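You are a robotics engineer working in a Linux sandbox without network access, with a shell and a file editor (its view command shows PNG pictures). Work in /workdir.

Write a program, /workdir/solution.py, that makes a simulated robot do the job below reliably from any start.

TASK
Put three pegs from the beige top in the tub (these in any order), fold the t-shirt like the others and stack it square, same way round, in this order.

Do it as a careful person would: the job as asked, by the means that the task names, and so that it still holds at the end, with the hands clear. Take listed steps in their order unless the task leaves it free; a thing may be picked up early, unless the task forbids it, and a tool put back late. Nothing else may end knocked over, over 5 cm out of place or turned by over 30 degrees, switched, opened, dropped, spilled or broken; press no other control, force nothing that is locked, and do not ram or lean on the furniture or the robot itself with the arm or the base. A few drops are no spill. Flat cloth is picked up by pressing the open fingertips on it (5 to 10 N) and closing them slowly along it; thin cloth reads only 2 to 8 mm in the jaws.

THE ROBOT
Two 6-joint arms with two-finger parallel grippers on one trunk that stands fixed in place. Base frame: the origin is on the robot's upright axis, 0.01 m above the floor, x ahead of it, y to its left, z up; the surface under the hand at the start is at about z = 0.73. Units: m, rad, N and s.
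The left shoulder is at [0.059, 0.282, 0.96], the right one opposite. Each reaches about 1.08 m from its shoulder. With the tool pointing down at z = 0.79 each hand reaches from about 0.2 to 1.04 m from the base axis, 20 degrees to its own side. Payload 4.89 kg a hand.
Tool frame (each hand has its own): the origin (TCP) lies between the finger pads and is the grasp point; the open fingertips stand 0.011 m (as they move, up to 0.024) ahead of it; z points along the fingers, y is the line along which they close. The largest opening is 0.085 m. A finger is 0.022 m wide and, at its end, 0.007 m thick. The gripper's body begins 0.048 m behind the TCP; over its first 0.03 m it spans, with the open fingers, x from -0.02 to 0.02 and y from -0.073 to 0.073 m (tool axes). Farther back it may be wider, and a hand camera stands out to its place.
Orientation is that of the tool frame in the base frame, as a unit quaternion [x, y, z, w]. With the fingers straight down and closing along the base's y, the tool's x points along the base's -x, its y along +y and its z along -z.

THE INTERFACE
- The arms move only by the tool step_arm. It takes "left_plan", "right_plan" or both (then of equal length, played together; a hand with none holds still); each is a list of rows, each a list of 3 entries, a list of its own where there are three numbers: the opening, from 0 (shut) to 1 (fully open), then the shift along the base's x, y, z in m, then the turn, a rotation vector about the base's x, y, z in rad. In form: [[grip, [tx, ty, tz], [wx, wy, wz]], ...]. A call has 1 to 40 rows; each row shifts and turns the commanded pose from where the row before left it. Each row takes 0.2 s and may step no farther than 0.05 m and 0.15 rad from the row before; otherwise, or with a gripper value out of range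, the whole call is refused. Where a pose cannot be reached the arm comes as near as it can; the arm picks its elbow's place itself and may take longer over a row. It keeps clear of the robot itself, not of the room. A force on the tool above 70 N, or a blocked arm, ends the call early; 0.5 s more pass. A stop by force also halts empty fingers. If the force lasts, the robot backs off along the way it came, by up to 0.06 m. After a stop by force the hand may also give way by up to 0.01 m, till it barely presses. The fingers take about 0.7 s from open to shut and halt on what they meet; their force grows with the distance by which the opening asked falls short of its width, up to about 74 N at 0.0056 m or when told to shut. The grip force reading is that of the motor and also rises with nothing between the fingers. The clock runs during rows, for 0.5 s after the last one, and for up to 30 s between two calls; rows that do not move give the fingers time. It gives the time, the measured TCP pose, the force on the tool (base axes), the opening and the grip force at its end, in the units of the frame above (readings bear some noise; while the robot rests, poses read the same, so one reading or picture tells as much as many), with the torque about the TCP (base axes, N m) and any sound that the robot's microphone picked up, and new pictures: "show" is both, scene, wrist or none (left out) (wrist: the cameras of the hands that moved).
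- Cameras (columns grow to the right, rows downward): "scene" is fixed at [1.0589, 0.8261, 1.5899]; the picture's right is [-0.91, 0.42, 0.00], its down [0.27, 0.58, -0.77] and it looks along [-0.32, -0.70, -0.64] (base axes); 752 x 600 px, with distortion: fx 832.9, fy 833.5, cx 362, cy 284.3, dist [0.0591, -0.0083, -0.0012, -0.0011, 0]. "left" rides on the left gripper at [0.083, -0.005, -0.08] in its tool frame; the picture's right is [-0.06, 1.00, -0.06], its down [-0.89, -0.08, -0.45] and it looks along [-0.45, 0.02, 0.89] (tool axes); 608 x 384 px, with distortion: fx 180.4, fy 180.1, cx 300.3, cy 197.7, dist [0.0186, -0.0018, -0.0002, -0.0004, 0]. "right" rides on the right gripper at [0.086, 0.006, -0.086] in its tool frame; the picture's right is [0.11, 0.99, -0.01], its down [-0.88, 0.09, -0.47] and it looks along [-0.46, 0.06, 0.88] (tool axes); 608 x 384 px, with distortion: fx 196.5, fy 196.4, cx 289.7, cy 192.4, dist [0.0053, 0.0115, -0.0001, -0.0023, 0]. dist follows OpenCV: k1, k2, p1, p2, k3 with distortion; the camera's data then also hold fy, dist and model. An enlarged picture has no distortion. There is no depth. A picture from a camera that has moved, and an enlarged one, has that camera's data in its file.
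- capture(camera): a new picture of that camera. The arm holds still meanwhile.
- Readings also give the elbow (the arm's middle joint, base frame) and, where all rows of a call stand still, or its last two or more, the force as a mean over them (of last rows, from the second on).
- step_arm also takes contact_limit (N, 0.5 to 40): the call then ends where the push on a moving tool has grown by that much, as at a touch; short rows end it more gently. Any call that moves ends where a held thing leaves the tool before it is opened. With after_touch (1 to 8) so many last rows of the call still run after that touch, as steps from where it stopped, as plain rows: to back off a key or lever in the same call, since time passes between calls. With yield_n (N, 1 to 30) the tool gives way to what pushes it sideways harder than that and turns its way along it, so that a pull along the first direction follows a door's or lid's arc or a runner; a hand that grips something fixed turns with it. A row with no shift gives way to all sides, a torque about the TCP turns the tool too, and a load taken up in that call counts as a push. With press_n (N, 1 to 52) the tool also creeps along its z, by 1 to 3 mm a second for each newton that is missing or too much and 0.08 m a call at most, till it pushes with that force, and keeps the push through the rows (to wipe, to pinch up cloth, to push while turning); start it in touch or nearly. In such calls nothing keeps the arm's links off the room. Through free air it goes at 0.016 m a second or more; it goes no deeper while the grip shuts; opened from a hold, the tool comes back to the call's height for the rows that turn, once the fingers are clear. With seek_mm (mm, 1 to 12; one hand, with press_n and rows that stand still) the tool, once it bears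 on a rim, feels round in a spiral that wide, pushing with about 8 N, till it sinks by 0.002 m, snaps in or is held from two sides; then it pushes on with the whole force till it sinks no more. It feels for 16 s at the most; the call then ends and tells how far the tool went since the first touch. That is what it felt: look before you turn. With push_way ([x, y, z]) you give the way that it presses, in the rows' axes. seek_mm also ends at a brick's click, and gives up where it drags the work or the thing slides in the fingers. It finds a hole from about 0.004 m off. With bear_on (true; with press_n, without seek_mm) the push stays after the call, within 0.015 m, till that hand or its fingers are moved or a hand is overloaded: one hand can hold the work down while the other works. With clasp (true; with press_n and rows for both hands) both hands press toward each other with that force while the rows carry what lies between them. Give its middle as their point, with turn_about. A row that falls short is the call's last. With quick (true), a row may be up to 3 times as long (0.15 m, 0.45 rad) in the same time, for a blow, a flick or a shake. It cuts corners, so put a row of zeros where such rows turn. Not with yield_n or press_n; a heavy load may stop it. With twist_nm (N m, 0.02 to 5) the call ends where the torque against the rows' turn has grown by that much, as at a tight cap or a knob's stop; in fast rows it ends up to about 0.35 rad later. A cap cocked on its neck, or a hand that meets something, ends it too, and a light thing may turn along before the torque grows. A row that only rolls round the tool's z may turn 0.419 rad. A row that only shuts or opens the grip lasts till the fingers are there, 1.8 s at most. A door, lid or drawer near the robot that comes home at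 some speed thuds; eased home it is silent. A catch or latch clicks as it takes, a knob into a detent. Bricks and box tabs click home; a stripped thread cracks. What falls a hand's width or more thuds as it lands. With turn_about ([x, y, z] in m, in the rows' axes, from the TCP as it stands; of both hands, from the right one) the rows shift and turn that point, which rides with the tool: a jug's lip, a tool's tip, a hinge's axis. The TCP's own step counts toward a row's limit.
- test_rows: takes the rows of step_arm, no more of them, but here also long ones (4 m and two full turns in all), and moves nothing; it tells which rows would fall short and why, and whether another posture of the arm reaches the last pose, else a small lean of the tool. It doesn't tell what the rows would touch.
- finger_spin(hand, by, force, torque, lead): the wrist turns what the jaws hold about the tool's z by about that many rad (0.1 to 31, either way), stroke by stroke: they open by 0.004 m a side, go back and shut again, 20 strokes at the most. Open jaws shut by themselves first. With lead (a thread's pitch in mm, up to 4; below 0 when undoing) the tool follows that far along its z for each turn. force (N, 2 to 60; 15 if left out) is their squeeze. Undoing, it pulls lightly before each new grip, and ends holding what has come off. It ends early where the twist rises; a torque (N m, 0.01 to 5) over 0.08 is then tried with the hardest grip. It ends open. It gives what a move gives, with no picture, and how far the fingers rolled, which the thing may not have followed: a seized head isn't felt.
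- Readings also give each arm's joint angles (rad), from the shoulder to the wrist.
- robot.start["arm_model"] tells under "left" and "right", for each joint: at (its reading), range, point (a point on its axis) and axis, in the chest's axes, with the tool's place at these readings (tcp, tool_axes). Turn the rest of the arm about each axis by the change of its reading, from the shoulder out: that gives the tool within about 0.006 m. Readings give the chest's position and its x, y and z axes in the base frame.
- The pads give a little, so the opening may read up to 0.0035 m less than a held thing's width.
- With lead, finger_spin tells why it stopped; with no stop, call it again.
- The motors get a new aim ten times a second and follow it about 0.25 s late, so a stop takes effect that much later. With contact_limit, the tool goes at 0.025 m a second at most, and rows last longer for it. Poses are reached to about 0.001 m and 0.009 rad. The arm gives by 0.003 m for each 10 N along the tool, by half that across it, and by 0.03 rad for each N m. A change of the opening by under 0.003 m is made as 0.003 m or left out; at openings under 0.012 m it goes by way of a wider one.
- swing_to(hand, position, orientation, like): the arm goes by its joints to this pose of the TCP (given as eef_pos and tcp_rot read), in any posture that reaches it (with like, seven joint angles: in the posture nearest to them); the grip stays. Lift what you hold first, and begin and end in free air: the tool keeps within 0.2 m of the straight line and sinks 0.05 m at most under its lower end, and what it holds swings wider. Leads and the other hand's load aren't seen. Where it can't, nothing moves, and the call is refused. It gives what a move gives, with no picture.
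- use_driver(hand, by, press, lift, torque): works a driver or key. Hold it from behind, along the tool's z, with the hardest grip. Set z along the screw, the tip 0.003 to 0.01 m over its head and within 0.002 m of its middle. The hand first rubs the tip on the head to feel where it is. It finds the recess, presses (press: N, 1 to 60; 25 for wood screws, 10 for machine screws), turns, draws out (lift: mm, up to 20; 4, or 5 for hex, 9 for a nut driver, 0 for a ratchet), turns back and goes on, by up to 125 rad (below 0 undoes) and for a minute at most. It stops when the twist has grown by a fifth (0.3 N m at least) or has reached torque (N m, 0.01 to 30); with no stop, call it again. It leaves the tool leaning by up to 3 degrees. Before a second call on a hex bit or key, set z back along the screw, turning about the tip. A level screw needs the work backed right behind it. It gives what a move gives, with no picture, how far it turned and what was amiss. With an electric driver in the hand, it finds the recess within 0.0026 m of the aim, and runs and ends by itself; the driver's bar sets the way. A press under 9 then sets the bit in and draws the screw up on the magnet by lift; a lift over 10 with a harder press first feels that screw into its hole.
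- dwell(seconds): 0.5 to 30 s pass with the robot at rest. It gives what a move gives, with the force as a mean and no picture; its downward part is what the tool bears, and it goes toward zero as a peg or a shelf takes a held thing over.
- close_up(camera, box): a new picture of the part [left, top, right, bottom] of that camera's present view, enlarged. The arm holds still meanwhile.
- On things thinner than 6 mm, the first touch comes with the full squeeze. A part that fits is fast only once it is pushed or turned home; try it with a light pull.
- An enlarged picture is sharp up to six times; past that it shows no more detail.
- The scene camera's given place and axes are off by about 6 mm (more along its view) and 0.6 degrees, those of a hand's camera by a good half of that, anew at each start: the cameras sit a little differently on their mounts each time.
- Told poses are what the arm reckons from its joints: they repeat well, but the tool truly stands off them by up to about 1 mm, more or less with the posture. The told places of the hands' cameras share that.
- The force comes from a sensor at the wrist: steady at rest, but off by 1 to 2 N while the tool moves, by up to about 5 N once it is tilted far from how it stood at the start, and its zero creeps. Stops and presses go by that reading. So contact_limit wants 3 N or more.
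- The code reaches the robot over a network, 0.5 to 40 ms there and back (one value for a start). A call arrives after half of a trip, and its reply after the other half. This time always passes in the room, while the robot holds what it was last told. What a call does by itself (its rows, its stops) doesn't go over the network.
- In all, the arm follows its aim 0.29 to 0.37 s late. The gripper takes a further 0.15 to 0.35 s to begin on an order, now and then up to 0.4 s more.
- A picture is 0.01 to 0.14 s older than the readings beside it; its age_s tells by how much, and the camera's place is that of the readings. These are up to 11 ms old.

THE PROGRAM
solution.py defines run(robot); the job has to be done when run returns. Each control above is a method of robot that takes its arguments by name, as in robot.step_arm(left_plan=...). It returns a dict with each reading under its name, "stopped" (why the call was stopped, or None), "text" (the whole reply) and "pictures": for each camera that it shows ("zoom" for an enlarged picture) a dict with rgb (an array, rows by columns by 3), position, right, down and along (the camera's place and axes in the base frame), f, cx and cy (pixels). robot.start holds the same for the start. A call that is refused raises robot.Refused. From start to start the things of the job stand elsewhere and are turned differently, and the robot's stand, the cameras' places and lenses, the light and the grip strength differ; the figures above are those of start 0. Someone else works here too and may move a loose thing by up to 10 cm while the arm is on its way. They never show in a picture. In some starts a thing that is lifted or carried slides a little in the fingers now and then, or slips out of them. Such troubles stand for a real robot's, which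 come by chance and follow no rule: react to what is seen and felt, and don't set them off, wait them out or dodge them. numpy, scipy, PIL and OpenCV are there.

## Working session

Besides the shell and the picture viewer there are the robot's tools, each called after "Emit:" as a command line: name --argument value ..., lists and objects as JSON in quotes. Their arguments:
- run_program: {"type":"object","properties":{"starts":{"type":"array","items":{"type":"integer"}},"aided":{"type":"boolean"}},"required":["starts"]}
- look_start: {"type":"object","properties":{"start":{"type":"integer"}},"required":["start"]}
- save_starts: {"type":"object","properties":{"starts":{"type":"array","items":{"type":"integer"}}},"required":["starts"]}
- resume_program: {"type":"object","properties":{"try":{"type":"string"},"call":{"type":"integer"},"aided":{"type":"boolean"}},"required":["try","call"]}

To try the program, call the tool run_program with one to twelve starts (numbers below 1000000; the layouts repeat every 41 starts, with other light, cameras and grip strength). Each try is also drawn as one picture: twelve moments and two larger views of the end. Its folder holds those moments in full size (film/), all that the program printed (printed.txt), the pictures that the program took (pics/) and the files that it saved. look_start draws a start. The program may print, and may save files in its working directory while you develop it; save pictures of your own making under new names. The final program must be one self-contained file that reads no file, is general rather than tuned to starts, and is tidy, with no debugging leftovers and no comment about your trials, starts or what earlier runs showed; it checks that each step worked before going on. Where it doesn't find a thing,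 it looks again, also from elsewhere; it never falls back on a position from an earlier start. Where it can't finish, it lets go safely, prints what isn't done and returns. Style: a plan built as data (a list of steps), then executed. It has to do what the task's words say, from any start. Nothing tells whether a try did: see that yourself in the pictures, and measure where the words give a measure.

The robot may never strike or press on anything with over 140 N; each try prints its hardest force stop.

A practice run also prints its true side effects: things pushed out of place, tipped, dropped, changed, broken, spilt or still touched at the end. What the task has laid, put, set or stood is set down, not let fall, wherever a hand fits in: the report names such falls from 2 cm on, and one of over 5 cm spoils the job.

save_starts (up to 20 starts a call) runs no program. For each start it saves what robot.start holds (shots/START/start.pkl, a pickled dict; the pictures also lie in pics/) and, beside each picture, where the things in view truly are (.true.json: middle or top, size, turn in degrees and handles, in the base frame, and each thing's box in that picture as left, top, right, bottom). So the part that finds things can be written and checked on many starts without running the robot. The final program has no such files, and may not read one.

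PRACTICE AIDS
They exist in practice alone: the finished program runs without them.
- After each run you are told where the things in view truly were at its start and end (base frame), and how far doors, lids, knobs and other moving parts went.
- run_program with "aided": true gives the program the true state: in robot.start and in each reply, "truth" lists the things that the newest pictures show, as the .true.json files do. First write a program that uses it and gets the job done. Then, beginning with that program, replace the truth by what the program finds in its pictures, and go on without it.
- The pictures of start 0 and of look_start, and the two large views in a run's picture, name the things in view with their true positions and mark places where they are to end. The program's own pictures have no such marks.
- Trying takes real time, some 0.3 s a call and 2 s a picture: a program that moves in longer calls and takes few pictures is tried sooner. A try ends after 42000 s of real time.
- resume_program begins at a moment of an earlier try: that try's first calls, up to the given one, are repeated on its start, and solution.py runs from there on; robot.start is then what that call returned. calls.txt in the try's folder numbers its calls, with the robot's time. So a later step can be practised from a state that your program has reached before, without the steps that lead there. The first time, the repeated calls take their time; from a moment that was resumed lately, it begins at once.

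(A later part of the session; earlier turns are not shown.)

View /workdir/pics/m0.png

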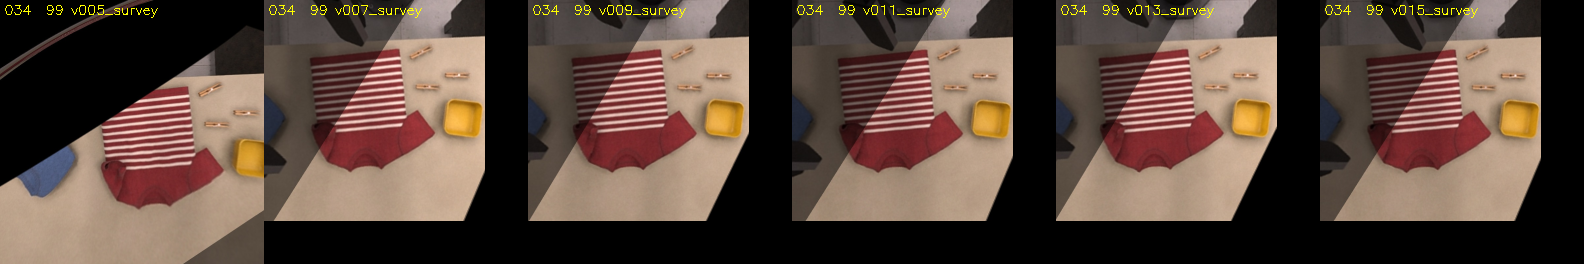

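View /workdir/pics/m1.png

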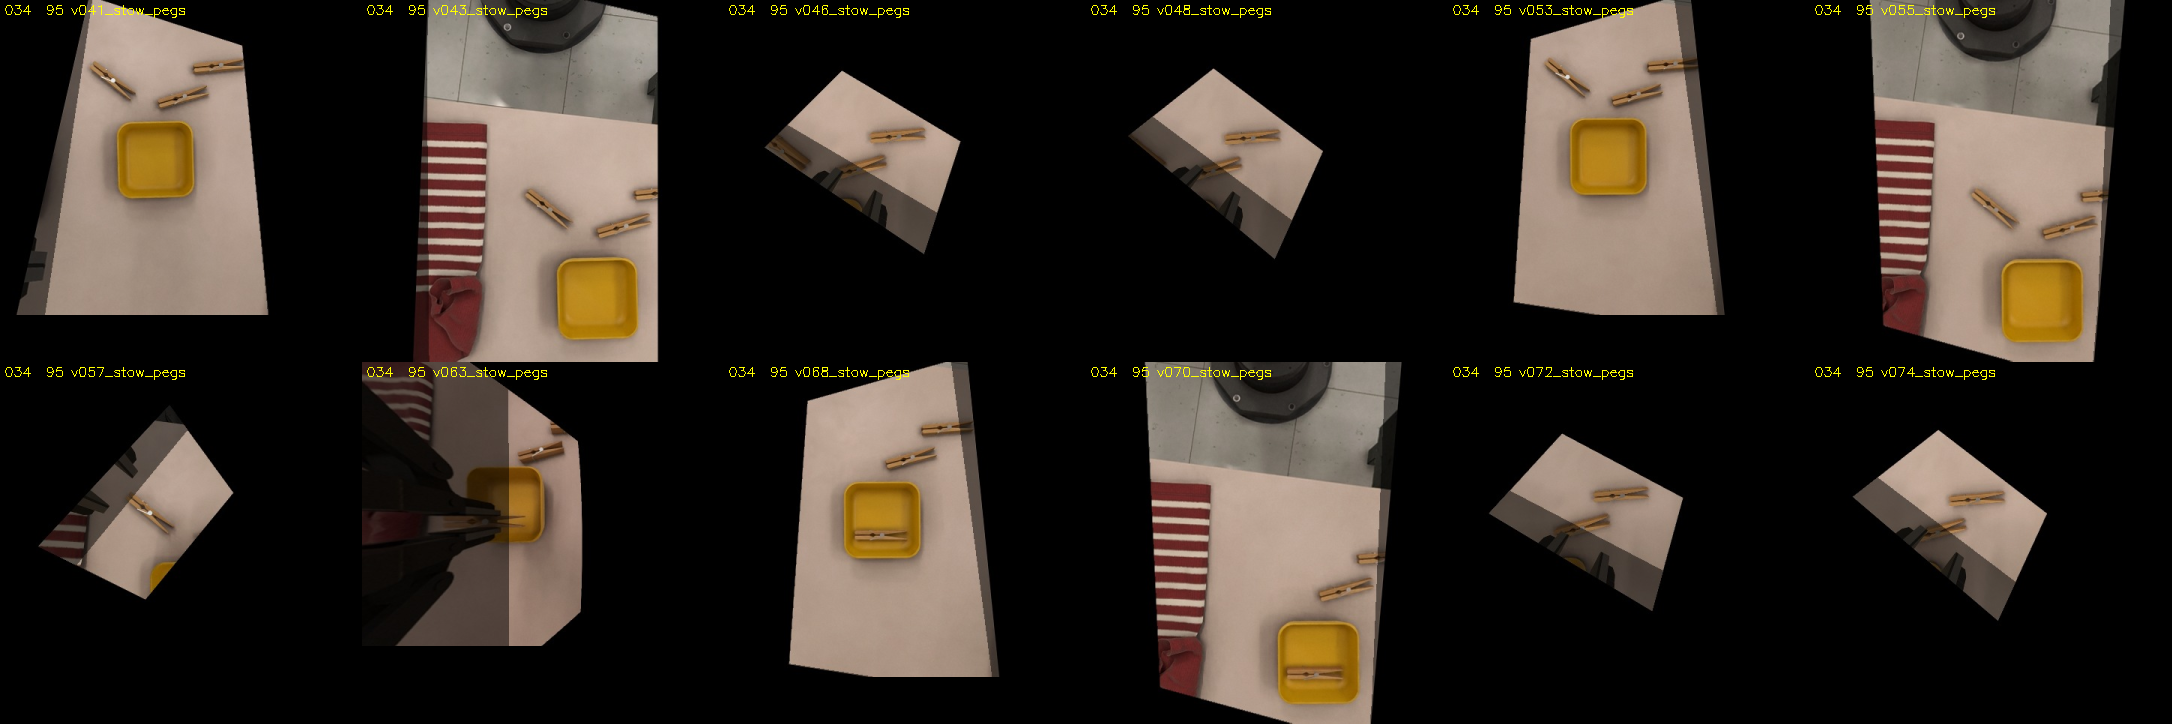

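```bash
cd /workdir && wc -l src/*.py && cat src/a_geom.py src/b_see.py
```

```text
  177 src/a_geom.py
  351 src/b_see.py
  164 src/c_arms.py
  695 src/d_job.py
 1387 total
"""Pegs into the tub, then the t-shirt folded like those on the pile and stacked on it.

The shirt lies face up, so it is first turned over by drawing it across the table's near
edge.  Its sides are folded onto its back and its collar is folded over to the hem, which
brings the chest to the top.  That packet is slid to the table's edge, taken by its fold
and laid on the pile, collar on collar.

A pose is [x, y, z, yaw, lean_x, lean_y]: the place of the shut fingertips, the hand's turn
about the vertical, and the way (length: the angle) that the fingers point off straight down.
"""
from collections import namedtuple
from itertools import combinations, product

import cv2
import numpy as np
from scipy import ndimage, optimize
from scipy.spatial.transform import Rotation

HANDS = ("left", "right")
SIDE = {"left": 1, "right": -1}
OTHER = {"left": "right", "right": "left"}
OPEN = 0.085        # widest gap of the jaws
FINGER = 0.022      # width of a finger
TIP = 0.023         # nearly shut fingertips stand this far ahead of the TCP
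ROW_TIME, ROW_TURN, MOST_ROWS = 0.2, 0.145, 40
UPPER_ARM = 0.425
WALL_MARGIN = 0.057  # least distance of the arm's joints from the table's end by the wall
STRETCH = 0.803     # most that is asked of upper arm and forearm together
EASY_STRETCH = STRETCH - 0.015
DOWN = Rotation.from_quat([0, 1, 0, 0])


class Trouble(Exception):
    """A step cannot be finished."""


# ---------------------------------------------------------------- geometry

def heading(angle):
    return np.array([np.cos(angle), np.sin(angle)])


def bearing(vector):
    return float(np.arctan2(vector[1], vector[0]))


def length(vector):
    return float(np.linalg.norm(vector))


def nearest_turn(angle, to, period=np.pi):
    """The angle, shifted by whole periods to lie nearest to another."""
    return to + (angle - to + period / 2) % period - period / 2


class Frame:
    """Axes on the table: u ahead, v to the left of it."""

    def __init__(self, origin, yaw):
        self.origin, self.yaw = np.array(origin[:2], float), float(yaw)
        self.u, self.v = heading(yaw), heading(yaw + np.pi / 2)

    def at(self, u, v):
        return self.origin + np.multiply.outer(u, self.u) + np.multiply.outer(v, self.v)

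    def world(self, points):
        points = np.asarray(points)
        return self.at(points[..., 0], points[..., 1])

    def local(self, points):
        return (np.asarray(points) - self.origin) @ np.array([self.u, self.v]).T

    def moved(self, u, v=0.0, turn=0.0):
        return Frame(self.at(u, v), self.yaw + turn)

    def box(self, u0, u1, v0, v1):
        return self.world([(u0, v0), (u1, v0), (u1, v1), (u0, v1)])


class Box(namedtuple("Box", "frame length width")):
    """A rectangle about its frame's origin, its length along u."""

    def corners(self, margin=0.0):
        u, v = self.length / 2 + margin, self.width / 2 + margin
        return self.frame.box(-u, u, -v, v)

    def border(self):
        return np.linspace(self.corners(), np.roll(self.corners(), 1, 0), 12).reshape(-1, 2)

    def near_end(self):
        return self.frame.moved(-self.length / 2)


def make_pose(xy, z, yaw, lean=(0.0, 0.0)):
    return np.array([xy[0], xy[1], z, yaw, lean[0], lean[1]], float)


def shifted(pose, xy=(0.0, 0.0), z=0.0):
    return pose + [xy[0], xy[1], z, 0, 0, 0]


def attitude(pose):
    lean = Rotation.from_rotvec([pose[5], -pose[4], 0])
    return lean * Rotation.from_rotvec([0, 0, pose[3]]) * DOWN


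def fingers_of(pose):
    return attitude(pose).apply([0, 0, 1])


def tcp_of(pose):
    return pose[:3] - TIP * fingers_of(pose)


def skimming(pose, gap, z):
    """The pose with the lowest corner of the fingertips at height z."""
    across, closing, _ = np.abs(attitude(pose).as_matrix()[2])
    return shifted(pose, z=z - pose[2] + FINGER / 2 * across + (gap / 2 + 0.007) * closing)


def pose_of(tcp, rotation):
    fingers = rotation.apply([0, 0, 1])
    lean = heading(bearing(fingers)) * np.arctan2(length(fingers[:2]), -fingers[2])
    upright = Rotation.from_rotvec([-lean[1], lean[0], 0]) * rotation
    tip = tcp + TIP * fingers
    return make_pose(tip, tip[2], bearing(upright.apply([-1, 0, 0])), lean)


def shoulder(hand):
    return np.array([0.06, SIDE[hand] * 0.42, 0.96])


def arm_shape(hand, tip, fingers):
    """The arm's pan, and how far out and up its forearm ends, for one or many fingertip places."""
    wrist = tip - (0.242 + TIP) * fingers - shoulder(hand)
    radius = np.maximum(np.hypot(wrist[..., 0], wrist[..., 1]), 0.14)
    pan = np.arctan2(wrist[..., 1], wrist[..., 0]) + SIDE[hand] * np.arcsin(0.133 / radius)
    link = np.cross(fingers, np.stack([-np.sin(pan), np.cos(pan), 0 * pan], -1))
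    joint = wrist - 0.1 * link / np.linalg.norm(link, axis=-1, keepdims=True)
    return pan, joint[..., 0] * np.cos(pan) + joint[..., 1] * np.sin(pan), joint[..., 2]


def stretch(hand, tip, fingers):
    return np.hypot(*arm_shape(hand, tip, fingers)[1:])


def pose_stretch(hand, pose):
    return float(stretch(hand, pose[:3], fingers_of(pose)))


def reaches(hand, pose):
    return pose_stretch(hand, pose) <= STRETCH


def leaned(hand, pose, way=None, most=0.8, span=STRETCH):
    """The pose with the fingers leaning outward (or along way) as far as reach calls for."""
    outward = heading(bearing(pose[:3] - shoulder(hand)))
    step = 0.02 * (outward if way is None else way * np.sign(way @ outward))
    pose, limit = pose.copy(), max(most + 0.02, length(pose[4:]))
    for _ in range(120):
        spent = way is not None and length(pose[4:]) >= most and pose[4:] @ step >= 0
        if spent or pose_stretch(hand, pose) <= span:
            break
        lean = pose[4:] + step
        pose[4:] = lean * limit / max(length(lean), limit)
    return pose


def handiest(poses_for):
    """The hand that reaches the first of its poses and stretches and leans least, and those poses."""
    def strain(hand):
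        poses = poses_for(hand)
        return (not reaches(hand, poses[0]),
                sum(pose_stretch(hand, pose) + 0.3 * length(pose[4:]) for pose in poses))

    hand = min(HANDS, key=strain)
    return hand, poses_for(hand)


# ---------------------------------------------------------------- seeing

# Half outline of the flat shirt: u runs from the collar's points to the hem.
SHIRT_LENGTH = 0.358
HALF_BODY = 0.135
CUFF_TOP, CUFF_BOTTOM = np.array([0.095, 0.218]), np.array([0.168, 0.173])
HALF_OUTLINE = np.array([(0.013, 0.0), (0.011, 0.03), (0.0, 0.048), (0.012, 0.064), CUFF_TOP,
                         CUFF_BOTTOM, (0.153, HALF_BODY), (SHIRT_LENGTH, HALF_BODY)])
OUTLINE = np.vstack([HALF_OUTLINE, HALF_OUTLINE[:0:-1] * [1, -1]])


def camera_axes(picture):
    return np.array([picture["right"], picture["down"], picture["along"]])


def rays_to(picture, xy, z):
    points = np.concatenate([xy, np.full(xy.shape[:-1] + (1,), z)], -1)
    return (points - picture["position"]) @ camera_axes(picture).T


def land(picture, rays, z):
    ways, eye = rays @ camera_axes(picture), picture["position"]
    return eye[:2] + ways[:, :2] * (z - eye[2]) / ways[:, 2:]


def match_views(one, other):
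    """Places of the same corners in two top views."""
    usable = one.on_table & other.on_table & ~(one.yellow | one.blue)
    usable = one.morph(usable, cv2.MORPH_ERODE, 0.04).astype(np.uint8)
    greys = [np.clip(170 * np.exp(view.light), 0, 255).astype(np.uint8) for view in (one, other)]
    greys = [np.where(one.on_table & other.on_table, grey, np.uint8(170)) for grey in greys]
    seeds = cv2.goodFeaturesToTrack(greys[0], 80, 0.12, 8, mask=usable, blockSize=7)
    if seeds is None:
        return np.zeros((0, 2)), np.zeros((0, 2))
    moved, found, _ = cv2.calcOpticalFlowPyrLK(*greys, seeds, None, winSize=(21, 21), maxLevel=3)
    good = (found[:, 0] > 0) & (np.linalg.norm(moved - seeds, axis=-1)[:, 0] * one.cell < 0.02)
    return tuple(one.corner + one.cell * cells[good, 0, ::-1] for cells in (seeds, moved))


class Mount:
    """A hand camera as it sits on the tool."""

    def __init__(self, picture, tcp, rotation):
        back = rotation.inv()
        self.place = back.apply(picture["position"] - tcp)
        self.axes = back.apply([picture["right"], picture["down"], picture["along"]])
        self.lens = {key: picture[key] for key in ("f", "fy", "cx", "cy")}
        self.rows, self.columns = picture["rgb"].shape[:2]
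        to_tips = np.array([0.014, 0, 0.026]) - self.place
        self.off_fingers = self.axes @ [to_tips[2], 0, -to_tips[0]]
        self.error = np.zeros(6)

    def corrected(self, picture, error=None):
        """The picture with the camera's shift and turn on its bracket taken out."""
        error = self.error if error is None else error
        axes = camera_axes(picture)
        right, down, along = Rotation.from_rotvec(error[3:]).as_matrix() @ axes
        return dict(picture, position=picture["position"] + error[:3] @ axes,
                    right=right, down=down, along=along)

    def calibrate(self, pictures, centre, z, table):
        """Finds the error that makes several pictures of flat things agree."""
        for _ in range(2):
            shots = [self.corrected(picture) for picture in pictures]
            views = [TopView(shot, self, centre, z, 0.2, table=table) for shot in shots]
            matches = []
            for a, b in combinations(range(len(views)), 2):
                places = match_views(views[a], views[b])
                matches.append([(pictures[i], rays_to(shots[i], xy, z)) for i, xy in zip((a, b), places)])

            def misfit(error):
                gaps = [error / ([0.004] * 3 + [0.007] * 3)]
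                for pair in matches:
                    one, other = (land(self.corrected(p, error), rays, z) for p, rays in pair)
                    gaps.append((one - other).ravel() / 0.001)
                return np.concatenate(gaps)

            self.error = optimize.least_squares(misfit, self.error, loss="soft_l1", x_scale=0.003).x
        if length(self.error[:3]) > 0.025 or length(self.error[3:]) > 0.04:
            self.error = np.zeros(6)

    def shows(self, rays, margin):
        """Which rays (camera axes) are in the picture and clear of the fingers."""
        depth = np.maximum(rays[..., 2], 1e-6)
        column = self.lens["cx"] + self.lens["f"] * rays[..., 0] / depth
        row = self.lens["cy"] + self.lens["fy"] * rays[..., 1] / depth
        return ((column > margin) & (column < self.columns - margin) & (row > margin)
                & (row < self.rows - margin) & (rays @ self.off_fingers > 0))


class TopView:
    """A hand camera's picture laid out on a level plane, with its colours sorted."""

    def __init__(self, picture, mount, centre, z, half=0.35, cell=0.001, table=None):
        self.cell, self.z, self.eye = cell, z, picture["position"]
        self.corner = np.asarray(centre[:2]) - half
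        count = int(2 * half / cell)
        self.xy = self.corner + cell * np.stack(np.indices((count, count)), -1)
        rays = rays_to(picture, self.xy, z)
        column, row = self._pixels(picture, rays)
        rows, columns = picture["rgb"].shape[:2]
        self.seen = (mount.shows(rays, -30) & (column > 1) & (column < columns - 2)
                     & (row > 1) & (row < rows - 2))
        self.rgb = cv2.remap(picture["rgb"], column, row, cv2.INTER_CUBIC)
        self.log = np.log(cv2.GaussianBlur(self.rgb.astype(np.float32), (0, 0), 0.8) + 4)
        self.on_table = self.seen & (table.local(self.xy)[..., 0] > 0 if table
                                     else self.xy[..., 0] > 0.68)
        self._sort_colours()

    @staticmethod
    def _pixels(picture, rays):
        depth = np.maximum(rays[..., 2], 0.02)
        x, y = rays[..., 0] / depth, rays[..., 1] / depth
        k1, k2, p1, p2, k3 = picture.get("dist", np.zeros(5))
        r2 = x * x + y * y
        radial = 1 + r2 * (k1 + r2 * (k2 + r2 * k3))
        x, y = (x * radial + 2 * p1 * x * y + p2 * (r2 + 2 * x * x),
                y * radial + p1 * (r2 + 2 * y * y) + 2 * p2 * x * y)
        column = picture["cx"] + picture["f"] * x
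        row = picture["cy"] + picture.get("fy", picture["f"]) * y
        return column.clip(-9, 9e3).astype(np.float32), row.clip(-9, 9e3).astype(np.float32)

    def _sort_colours(self):
        """Colours are taken relative to the table's, which cancels the camera's cast."""
        light = self.log[..., 1]
        warm, cool = self.log[..., 0] - light, self.log[..., 2] - light
        plain = self.on_table & (np.abs(warm - 0.1) < 0.3) & (np.abs(cool + 0.2) < 0.35)
        plain = plain if plain.sum() > 50 else np.ones_like(plain)
        plain &= light > np.percentile(light[plain], 90) - 0.5
        self.warm, self.cool, self.light = (c - np.median(c[plain]) for c in (warm, cool, light))
        self.red = self.seen & (self.warm > 0.28) & (self.cool > -0.08)
        self.blue = self.seen & (self.cool - self.warm > 0.42) & (self.warm < -0.1) & (self.light > -1.5)
        self.yellow = self.seen & (self.cool < -0.5) & (self.light > -0.8)

    def disc(self, diameter):
        size = int(diameter / self.cell) | 1
        return cv2.getStructuringElement(cv2.MORPH_ELLIPSE, (size, size))

    def morph(self, mask, operation, diameter):
        return cv2.morphologyEx(mask.astype(np.uint8), operation, self.disc(diameter)) > 0

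    def area(self, mask):
        return float(mask.sum()) * self.cell ** 2

    def largest(self, mask, least_area):
        labels, count = ndimage.label(mask)
        if count:
            blob = labels == 1 + np.argmax(np.bincount(labels.ravel())[1:])
            if self.area(blob) >= least_area:
                return ndimage.binary_fill_holes(blob)
        return None

    def whole(self, blob):
        """Whether the picture shows the blob with table all round it."""
        if blob is None or blob[[0, -1]].any() or blob[:, [0, -1]].any():
            return False
        return not (self.morph(blob, cv2.MORPH_DILATE, 0.006) & ~self.seen).any()

    def outline(self, blob):
        contours, _ = cv2.findContours(blob.astype(np.uint8), cv2.RETR_EXTERNAL, cv2.CHAIN_APPROX_NONE)
        return self.corner + self.cell * max(contours, key=len)[:, 0, ::-1]

    def inside(self, polygon):
        mask = np.zeros(self.seen.shape, np.uint8)
        cells = np.round((polygon - self.corner) / self.cell).astype(np.int32)
        return cv2.fillPoly(mask, [cells[:, ::-1].copy()], 1) > 0

    def sample(self, image, points):
        cells = np.moveaxis((np.asarray(points) - self.corner) / self.cell, -1, 0)
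        return ndimage.map_coordinates(image.astype(np.float32), cells, order=1)

    def peak(self, image):
        return self.xy[np.unravel_index(image.argmax(), image.shape)]

    def bare(self):
        bare = (np.abs(self.warm) < 0.12) & (np.abs(self.cool) < 0.12) & (self.light > -0.6)
        return self.morph(bare & self.on_table, cv2.MORPH_CLOSE, 0.003)

    def shirt(self):
        """The shirt's red cloth together with the white stripes between."""
        red = self.morph(self.red, cv2.MORPH_OPEN, 0.004)
        return self.largest(self.morph(red, cv2.MORPH_CLOSE, 0.018), 0.008)

    def pile(self):
        return self.largest(self.morph(self.blue & self.on_table, cv2.MORPH_OPEN, 0.006), 0.008)

    def tub(self):
        """The hull of the yellow, since pegs may hide parts of it."""
        yellow = self.morph(self.yellow & self.on_table, cv2.MORPH_OPEN, 0.006)
        if self.area(yellow) < 0.002:
            return None
        yellow &= self.cool < 0.7 * np.median(self.cool[yellow])
        blob = self.largest(self.morph(yellow, cv2.MORPH_OPEN, 0.004), 0.002)
        return None if blob is None else self.hull(blob)

    def hull(self, blob):
        corners = cv2.convexHull(np.argwhere(blob).astype(np.int32))[:, 0]
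        return self.inside(self.corner + self.cell * corners)


def fit_box(points, yaw):
    """The smallest rectangle round the points, its u axis the one nearest to yaw."""
    angle = cv2.minAreaRect((points * 1000).astype(np.float32))[2]
    axes = Frame((0, 0), nearest_turn(np.radians(angle), yaw, np.pi / 2))
    return bounding_box(points, axes.yaw)


def bounding_box(points, yaw):
    axes = Frame((0, 0), yaw)
    low, high = axes.local(points).min(0), axes.local(points).max(0)
    return Box(Frame(axes.world((low + high) / 2), yaw), *(high - low))


def find_bars(view, wood, where):
    """Peg-shaped bars in a map of how wooden each cell looks (0 to 1), best first."""
    wood = np.where(where, wood, 0).astype(np.float32)
    reach = int(0.04 / view.cell)
    offsets = view.cell * (np.stack(np.indices((2 * reach + 1,) * 2), -1) - reach)
    yaws = np.radians(np.arange(0, 180, 10))
    scores = []
    for yaw in yaws:
        along, across = np.abs(np.moveaxis(Frame((0, 0), yaw).local(offsets), -1, 0))
        core = (along < 0.033) & (across < 0.0055)
        flanks = (along < 0.033) & (across > 0.008) & (across < 0.013)
        scores.append(cv2.filter2D(wood, -1, core / core.sum() - 0.5 * flanks / flanks.sum()))
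    best, which = np.max(scores, 0), np.argmax(scores, 0)
    bars = []
    while best.max() > 0.33:
        cell = np.unravel_index(best.argmax(), best.shape)
        frame = Frame(view.xy[cell], yaws[which[cell]])
        best[cell] = 0
        for _ in range(3):
            local = frame.local(view.xy)
            body = (np.abs(local) < [0.048, 0.011]).all(-1) & (wood > 0.4)
            if body.sum() < 20:
                break
            points = view.xy[body]
            frame = Frame(points.mean(0), bearing(np.linalg.eigh(np.cov(points.T))[1][:, 1]))
            ends = np.percentile(frame.local(points)[:, 0], [0.5, 99.5])
            frame = Frame(frame.at(ends.mean(), 0), frame.yaw)
        else:
            if 0.05 < ends[1] - ends[0] < 0.09:
                bars.append(frame)
        best[(np.abs(frame.local(view.xy)) < [0.05, 0.011]).all(-1)] = 0
    return bars


def find_table_edge(view, guess, depth, turns):
    """The plainest straight step of colour behind a frame whose u points onto the table."""
    along = np.arange(-0.25, 0.25, 0.005)
    back = np.arange(-depth, 0.0, 0.002)
    cloth = view.morph(view.red, cv2.MORPH_DILATE, 0.012)
    cloth |= view.morph(view.blue & view.on_table, cv2.MORPH_DILATE, 0.04)
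    best = (0.0, None)
    for turn in turns:
        frame = guess.moved(0, 0, turn)
        points = frame.at(*np.meshgrid(back, along, indexing="ij"))
        usable = view.sample(view.seen & ~cloth, points) > 0.99
        colour = np.stack([view.sample(c, points) for c in (view.light, 3 * view.warm, 3 * view.cool)], -1)
        step = np.linalg.norm(colour[4:] - colour[:-4], axis=-1)
        score = (np.minimum(step, 0.3) * (usable[4:] & usable[:-4])).mean(1)
        score = ndimage.gaussian_filter1d(score, 1.5)
        if score.max() > best[0]:
            best = (score.max(), frame.moved(back[2 + score.argmax()]))
    return best[1] if best[0] > 0.08 else None


def fit_shirt(view, blob, yaw):
    """Where the flat shirt's outline best agrees with the blob's; the sleeves count for little."""
    closed = np.vstack([OUTLINE, OUTLINE[:1]])
    marks = np.vstack([np.linspace(a, b, int(length(b - a) / 0.006) + 1, endpoint=False)
                       for a, b in zip(closed, closed[1:])])
    weight = np.where(marks[:, 0] > 0.17, 1.0, 0.15)
    distance = view.cell * (ndimage.distance_transform_edt(blob) - ndimage.distance_transform_edt(~blob))
    distance = distance.astype(np.float32)
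    middle = np.array([0.18, 0.0])

    def misfit(state, scale):
        gaps = view.sample(distance, Frame(state, state[2]).world(marks - middle))
        return float(weight @ (gaps ** 2 / (gaps ** 2 + scale ** 2)))

    fits = []
    for turn in (-0.4, -0.2, 0.0, 0.2, 0.4):
        state = np.append(view.xy[blob].mean(0), yaw + turn)
        for scale in (0.02, 0.005):
            simplex = state + np.vstack([np.zeros(3), np.diag([scale, scale, 5 * scale])])
            state = optimize.minimize(misfit, state, (scale,), "Nelder-Mead", options={
                "initial_simplex": simplex, "xatol": 3e-4, "fatol": 0.02}).x
        fits.append((misfit(state, 0.005), tuple(state)))
    state = min(fits)[1]
    return Frame(Frame(state, state[2]).world(-middle), state[2])


def find_pegs(view, tub):
    """The pegs that lie on the table outside the tub."""
    wood = np.clip((view.warm - view.cool - 0.1) / 0.22, 0, 1) * (view.cool < -0.02)
    solid = view.tub()
    if solid is not None:
        near_tub = view.morph(solid, cv2.MORPH_DILATE, 0.008)
    else:
        patches = view.morph(view.yellow, cv2.MORPH_OPEN, 0.02)
        near_tub = view.inside(tub.corners(0.002)) | view.morph(patches, cv2.MORPH_DILATE, 0.008)
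    return find_bars(view, wood, view.on_table & ~near_tub)


def find_springs(view, tub):
    """The pegs in the tub, known by their steel springs, which are as pale as the table."""
    rgb = cv2.GaussianBlur(view.rgb.astype(np.float32), (0, 0), 1.5)
    pale = rgb[..., 2] / (rgb[..., 1] + 1)
    floor = view.inside(tub.corners(-0.014))
    pale -= np.median(pale[view.inside(tub.corners(-0.003)) & ~floor])
    pale = floor * pale / np.median(pale[view.on_table & ~view.yellow])
    springs, least = [], max(0.6, 0.75 * pale.max())
    while pale.max() > least:
        springs.append(view.peak(pale))
        pale[view.inside(Frame(springs[-1], tub.frame.yaw).box(-0.009, 0.009, -0.04, 0.04))] = 0
    return np.reshape(springs, (-1, 2))


def spans(edge, stations):
    """Least and greatest v of an outline at each u."""
    slices = [edge[np.abs(edge[:, 0] - u) < np.abs(edge[:, 0] - u).min() + 0.004, 1] for u in stations]
    return np.array([(v.min(), v.max()) for v in slices])


def fit_folded(points, yaw):
    """The rectangle of a folded garment, laid midway between its long sides."""
    for _ in range(2):
        box = bounding_box(points, yaw)
        stations = box.length * np.linspace(-0.33, 0.33, 12)
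        sides = spans(box.frame.local(points), stations)
        slope, offset = np.polyfit(stations, sides.mean(1), 1)
        yaw += slope
    return Box(box.frame.moved(0, offset, slope), box.length, np.ptp(sides, axis=1).mean())


def fit_pile(view, blob):
    """The top shirt of the pile; u runs from its fold to its collar, known by the notch."""
    points = view.outline(blob)
    first = fit_box(points, 0.0).frame.yaw

    def notch(box):
        u, v = box.frame.local(points).T
        tips = [u[(side * v > 0.03) & (side * v < 0.06)].max() for side in (1, -1)]
        return np.mean(tips) - u[np.abs(v) < 0.02].max() + 0.2 * (box.length - box.width)

    rough = max((bounding_box(points, nearest_turn(first + k * np.pi / 2, 0, 2 * np.pi))
                 for k in range(4)), key=notch)
    return fit_folded(points, rough.frame.yaw)
```

```bash
cd /workdir && cat src/c_arms.py && cat build.py rs.py dev/ed.py
```

```text
# ---------------------------------------------------------------- the arms

class Arms:
    """Moves the hands through poses and takes pictures with their cameras."""

    def __init__(self, robot):
        self.robot, self.reading = robot, robot.start
        self.asked_gap = {hand: min(self.gap(hand), OPEN) for hand in HANDS}
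        self.mounts = {hand: Mount(self.raw_picture(hand), *self.tool(hand)) for hand in HANDS}
        self.fence = None       # the table's end by the wall; u points away from the wall

    def tool(self, hand):
        return (np.array(self.reading[hand + "_eef_pos"]),
                Rotation.from_quat(self.reading[hand + "_tcp_rot"]))

    def pose(self, hand):
        return pose_of(*self.tool(hand))

    def gap(self, hand):
        return self.reading[hand + "_finger_gap"]

    def squeeze(self, hand):
        return self.reading[hand + "_grip_force"]

    def raw_picture(self, hand):
        return self.robot.capture(camera=hand)["pictures"][hand]

    def picture(self, hand, around=None, z=None):
        """What a hand's camera sees, enlarged round some points if they are given."""
        mount = self.mounts[hand]
        if around is None:
            return mount.corrected(self.raw_picture(hand))
        tcp, rotation = self.tool(hand)
        points = np.column_stack([around, np.full(len(around), z)])
        rays = (rotation.inv().apply(points - tcp) - mount.place) @ mount.axes.T
        pixels = mount.lens["f"] * rays[:, :2] / rays[:, 2:] + [mount.lens["cx"], mount.lens["cy"]]
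        full = np.array([mount.columns, mount.rows])
        share = max(((np.ptp(pixels, axis=0) + 24) / full).max(), 0.25)
        if share > 0.85:
            return mount.corrected(self.raw_picture(hand))
        low = np.clip((pixels.min(0) + pixels.max(0) - share * full) / 2, 0, (1 - share) * full)
        box = [int(edge) for edge in (*low, *(low + share * full))]
        return mount.corrected(self.robot.close_up(camera=hand, box=box)["pictures"]["zoom"])

    def _play(self, rows, **options):
        """Plays rows; tells whether a touch that was asked for ended them."""
        self.reading = self.robot.step_arm(**{hand + "_plan": rows[hand] for hand in rows}, **options)
        reason = self.reading["stopped"] or ""
        touched = "as was asked" in reason
        if reason and not touched and "left the tool" not in reason:
            raise Trouble("an arm met something in its way")
        return touched

    def _row(self, hand, shift=(0, 0, 0), turn=(0, 0, 0)):
        return [float(np.clip(self.asked_gap[hand] / OPEN, 0, 1)),
                [float(x) for x in shift], [float(x) for x in turn]]

    def _rows(self, hand, track):
        return [self._row(hand, tcp_of(b) - tcp_of(a), (attitude(b) * attitude(a).inv()).as_rotvec())
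                for a, b in zip(track, track[1:])]

    def clear_of_wall(self, hand, tip, fingers):
        pan, out, _ = arm_shape(hand, tip, fingers)
        outermost = shoulder(hand)[:2] + (np.maximum(out, UPPER_ARM) * heading(pan)).T
        return self.fence is None or self.fence.local(outermost)[..., 0] > WALL_MARGIN

    def can_follow(self, hand, poses):
        if not all(self.clear_of_wall(hand, pose[:3], fingers_of(pose)) for pose in poses):
            return False
        rows = self._rows(hand, [*np.linspace(self.pose(hand), poses[0], 6), *poses[1:]])
        return "fall short" not in self.robot.test_rows(**{hand + "_plan": rows})["text"]

    def follow(self, paths, speed=0.22, gap=None, **options):
        """Takes the hands in step through their poses; tells whether a touch ended the move."""
        hands, goals = list(paths), np.array(list(zip(*paths.values())))
        if gap is not None:
            self.asked_gap.update({hand: gap for hand in hands})
        while len(goals):
            track, legs = [np.array([self.pose(hand) for hand in hands])], [0]
            for leg, goal in enumerate(goals):
                shift = max(length(way[:3]) for way in goal - track[-1])
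                turn = max(abs(way[3]) + length(way[4:]) for way in goal - track[-1])
                count = 1 + int(max(shift / (speed * ROW_TIME), turn / ROW_TURN))
                track.extend(np.linspace(track[-1], goal, count + 1)[1:])
                legs += [leg] * (count - 1) + [leg + 1]
            track = np.array(track[:MOST_ROWS + 1])
            rows = {hand: self._rows(hand, track[:, i]) for i, hand in enumerate(hands)}
            if self._play(rows, **options):
                return True
            off = np.linalg.norm(track[..., :3] - [self.pose(hand)[:3] for hand in hands], axis=-1).max(1)
            if self.reading["stopped"]:     # what was held is gone: the move goes on
                goals = goals[legs[off.argmin()]:]
            elif off[-1] > 0.012:           # a pose is out of reach: on to the next one
                goals = goals[legs[max(off.argmin() - 1, 0)] + 1:]
            else:
                goals = goals[legs[len(track) - 1]:]
        return False

    def move(self, hand, *poses, **options):
        return self.follow({hand: poses}, **options)

    def set_jaws(self, hands, gap):
        self.asked_gap.update({hand: gap for hand in hands})
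        self._play({hand: [self._row(hand)] for hand in hands})

    def press_and_shut(self, hands, force, toward):
        """Presses the open fingertips down; the finger on one side stays put and the other comes to it."""
        rows = {}
        for hand in hands:
            rows[hand] = [self._row(hand)] * 5
            opening = self.asked_gap[hand]
            gaps, step = np.linspace(opening, 0, int(opening / 0.006) + 2, retstep=True)
            for gap in gaps[1:]:
                self.asked_gap[hand] = gap
                rows[hand].append(self._row(hand, (*(-step / 2 * toward), 0)))
            rows[hand] += [self._row(hand)] * 5
        self._play(rows, press_n=force, push_way=[0, 0, -1])

    def travel(self, hand, pose, clear_z, gap=None):
        """Takes one hand to a pose by a way no lower than clear_z, the other standing aside."""
        self.park(OTHER[hand], clear_z)
        self._hop(hand, pose, clear_z, gap)

    def park(self, hand, clear_z):
        rest = make_pose((0.5, {"left": 0.46, "right": -0.4}[hand]), 1.06, -SIDE[hand] * 0.8)
        if length(self.pose(hand)[:3] - rest[:3]) > 0.02:
            self._hop(hand, rest, clear_z, None)

    def _hop(self, hand, pose, clear_z, gap):
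        ends = (self.pose(hand), pose)
        raised = [leaned(hand, shifted(end, z=clear_z - end[2])) for end in ends if end[2] < clear_z - 0.005]
        self.move(hand, *raised, pose, gap=gap)

    def viewpoint(self, points, z, hands=HANDS, above=None, yaws=None, lowest=0.2):
        """The hand and pose from which all points show, as nearly from above as can be."""
        above = np.mean(points, 0) if above is None else above
        targets = np.column_stack([points, np.full(len(points), z)])
        best = (np.inf, None, None)
        for hand in hands:
            mount = self.mounts[hand]
            toward = Frame(above, bearing(above - shoulder(hand)[:2]))
            back, aside, height = (grid.ravel() for grid in np.meshgrid(
                np.arange(-0.03, 0.31, 0.03), [-0.05, 0, 0.05], np.arange(lowest, 0.58, 0.035)))
            eyes = np.column_stack([toward.at(-back, aside), z + height])
            price = 2 * np.hypot(back, aside) / height + height
            now = self.pose(hand)
            for yaw, out, over in product(np.radians(np.arange(-120, 121, 30)) if yaws is None else yaws,
                                          (-0.15, 0, 0.15, 0.3, 0.45), (-0.17, 0, 0.17)):
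                lean = out * toward.u + over * toward.v
                tool = attitude(make_pose((0, 0), 0, yaw, lean)).as_matrix()
                tips = eyes + tool @ ([0, 0, TIP] - mount.place)
                hidden = ~mount.shows((targets - eyes[:, None]) @ tool @ mount.axes.T, 10)
                cost = (price + 3 * hidden.sum(1) + 0.2 * np.linalg.norm(tips - now[:3], axis=1)
                        + 0.03 * abs(yaw - now[3]) + 0.1 * length(lean))
                cost[~((stretch(hand, tips, tool[:, 2]) < STRETCH - 0.01) & (tips[:, 2] > z + 0.085)
                       & self.clear_of_wall(hand, tips, tool[:, 2]))] = np.inf
                if cost.min() < best[0]:
                    tip = tips[cost.argmin()]
                    best = (cost.min(), hand, make_pose(tip, tip[2], yaw, lean))
        if best[1] is None:
            raise Trouble("no hand can get a view of the work")
        return best[1:]
import sys,pickle,glob
# build.py final | build.py "variants dict by start" [snap] [extra files]
src=''.join(open(f).read() for f in sorted(glob.glob('/workdir/src/*.py')))
if sys.argv[1]=='final': src=''.join(l for l in src.splitlines(True) if not l.lstrip().startswith('note('))
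else:
    V=eval(sys.argv[1]); V2={pickle.load(open(f'/workdir/shots/{i}/start.pkl','rb'))['pictures']['scene']['f']:v for i,v in V.items()}
    assert len(V2)==len(V)
    src+=f'\nVARIANTS={V2!r}\nSNAP={len(sys.argv)>2 and sys.argv[2]=="1"}\n'+open('/workdir/dev/hooks.py').read()+''.join(open(f).read() for f in sys.argv[3:])
open('/workdir/solution.py','w').write(src); compile(src,'solution.py','exec')
import sys,glob,pickle,re,os,numpy as np
# rs.py RUN step "variants" snap [last step]: solution that goes on from the first call of a step in the tries of RUN
run,step,V=sys.argv[1],sys.argv[2],eval(sys.argv[3]); snap=len(sys.argv)>4 and sys.argv[4]=='1'; stop=sys.argv[5] if len(sys.argv)>5 else None
ST={}
for d in sorted(glob.glob(f'runs/{run}_*')):
    st=int(d.split('start')[1]); log=open(d+'/log.txt').read()
    m=re.search(r'^\[(\d+)\] '+step+r'[/ ]',log,re.M)
    if not m: continue
    n=int(m[1])-1
    x=pickle.load(open(sorted(glob.glob(d+f'/v*_{step}.pkl'))[0],'rb')); x.pop('truth')
    clock=float(open(d+'/calls.txt').read().split('\n%d '%n)[1].split()[0])
    x['fv']=float(re.search(r'fence \[ *\S+ +([-\d.]+)',log)[1]); x['K']=V.get(st,V.get('all',{}))
    p=re.search(r'packet \(\(([\d.]+)\), \(([\d.]+)',log); x['packet']=p and (float(p[1]),float(p[2]))
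    ST[clock]=x; print(os.path.basename(d),n,end='; ')
os.system(f'python3 build.py "{{}}" {int(snap)}')
open('solution.py','a').write(f'''
from numpy import array
ST={ST!r}
def _restore(j):
    x=ST[min(ST,key=lambda c:abs(c-j.arms.reading['clock']))]; K.update(x['K'])
    j.z=x['z0']; j.table=Frame(*x['table']); j.tub=Box(Frame(*x['tub']),.1,.1); j.pile=Box(Frame(*x['pile']),.169,.152)
    if 'back' in x: j.lie=Frame(*x['back']); j.shirt_at=j.lie.at(.18,0)
    else: j.shirt_at=j.table.at(.2,0)
    if x['packet'] and 'back' in x: j.packet=Box(j.lie.moved(x['packet'][0]/2),*x['packet'])
    j.arms.fence=j.table.moved(.25,x['fv'],np.pi/2)
    for h in HANDS: j.arms.mounts[h].error=x['err'][h]
_n=[s.__name__ for _,s in PLAN]
PLAN=[('restore',_restore)]+PLAN[_n.index({step!r}):{f"_n.index({stop!r})+1" if stop else ""}]
'''+''.join(open(f).read() for f in os.environ.get('X','').split()))
def sub(f,a,b):
    s=open(f).read(); assert s.count(a)==1,(f,a,s.count(a)); open(f,'w').write(s.replace(a,b))
def between(f,a,b,new):
    s=open(f).read(); i=s.index(a); j=s.index(b,i) if b else len(s); open(f,'w').write(s[:i]+new+s[j:])
G,S,A,J=['/workdir/src/'+n for n in ('a_geom.py','b_see.py','c_arms.py','d_job.py')]
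```

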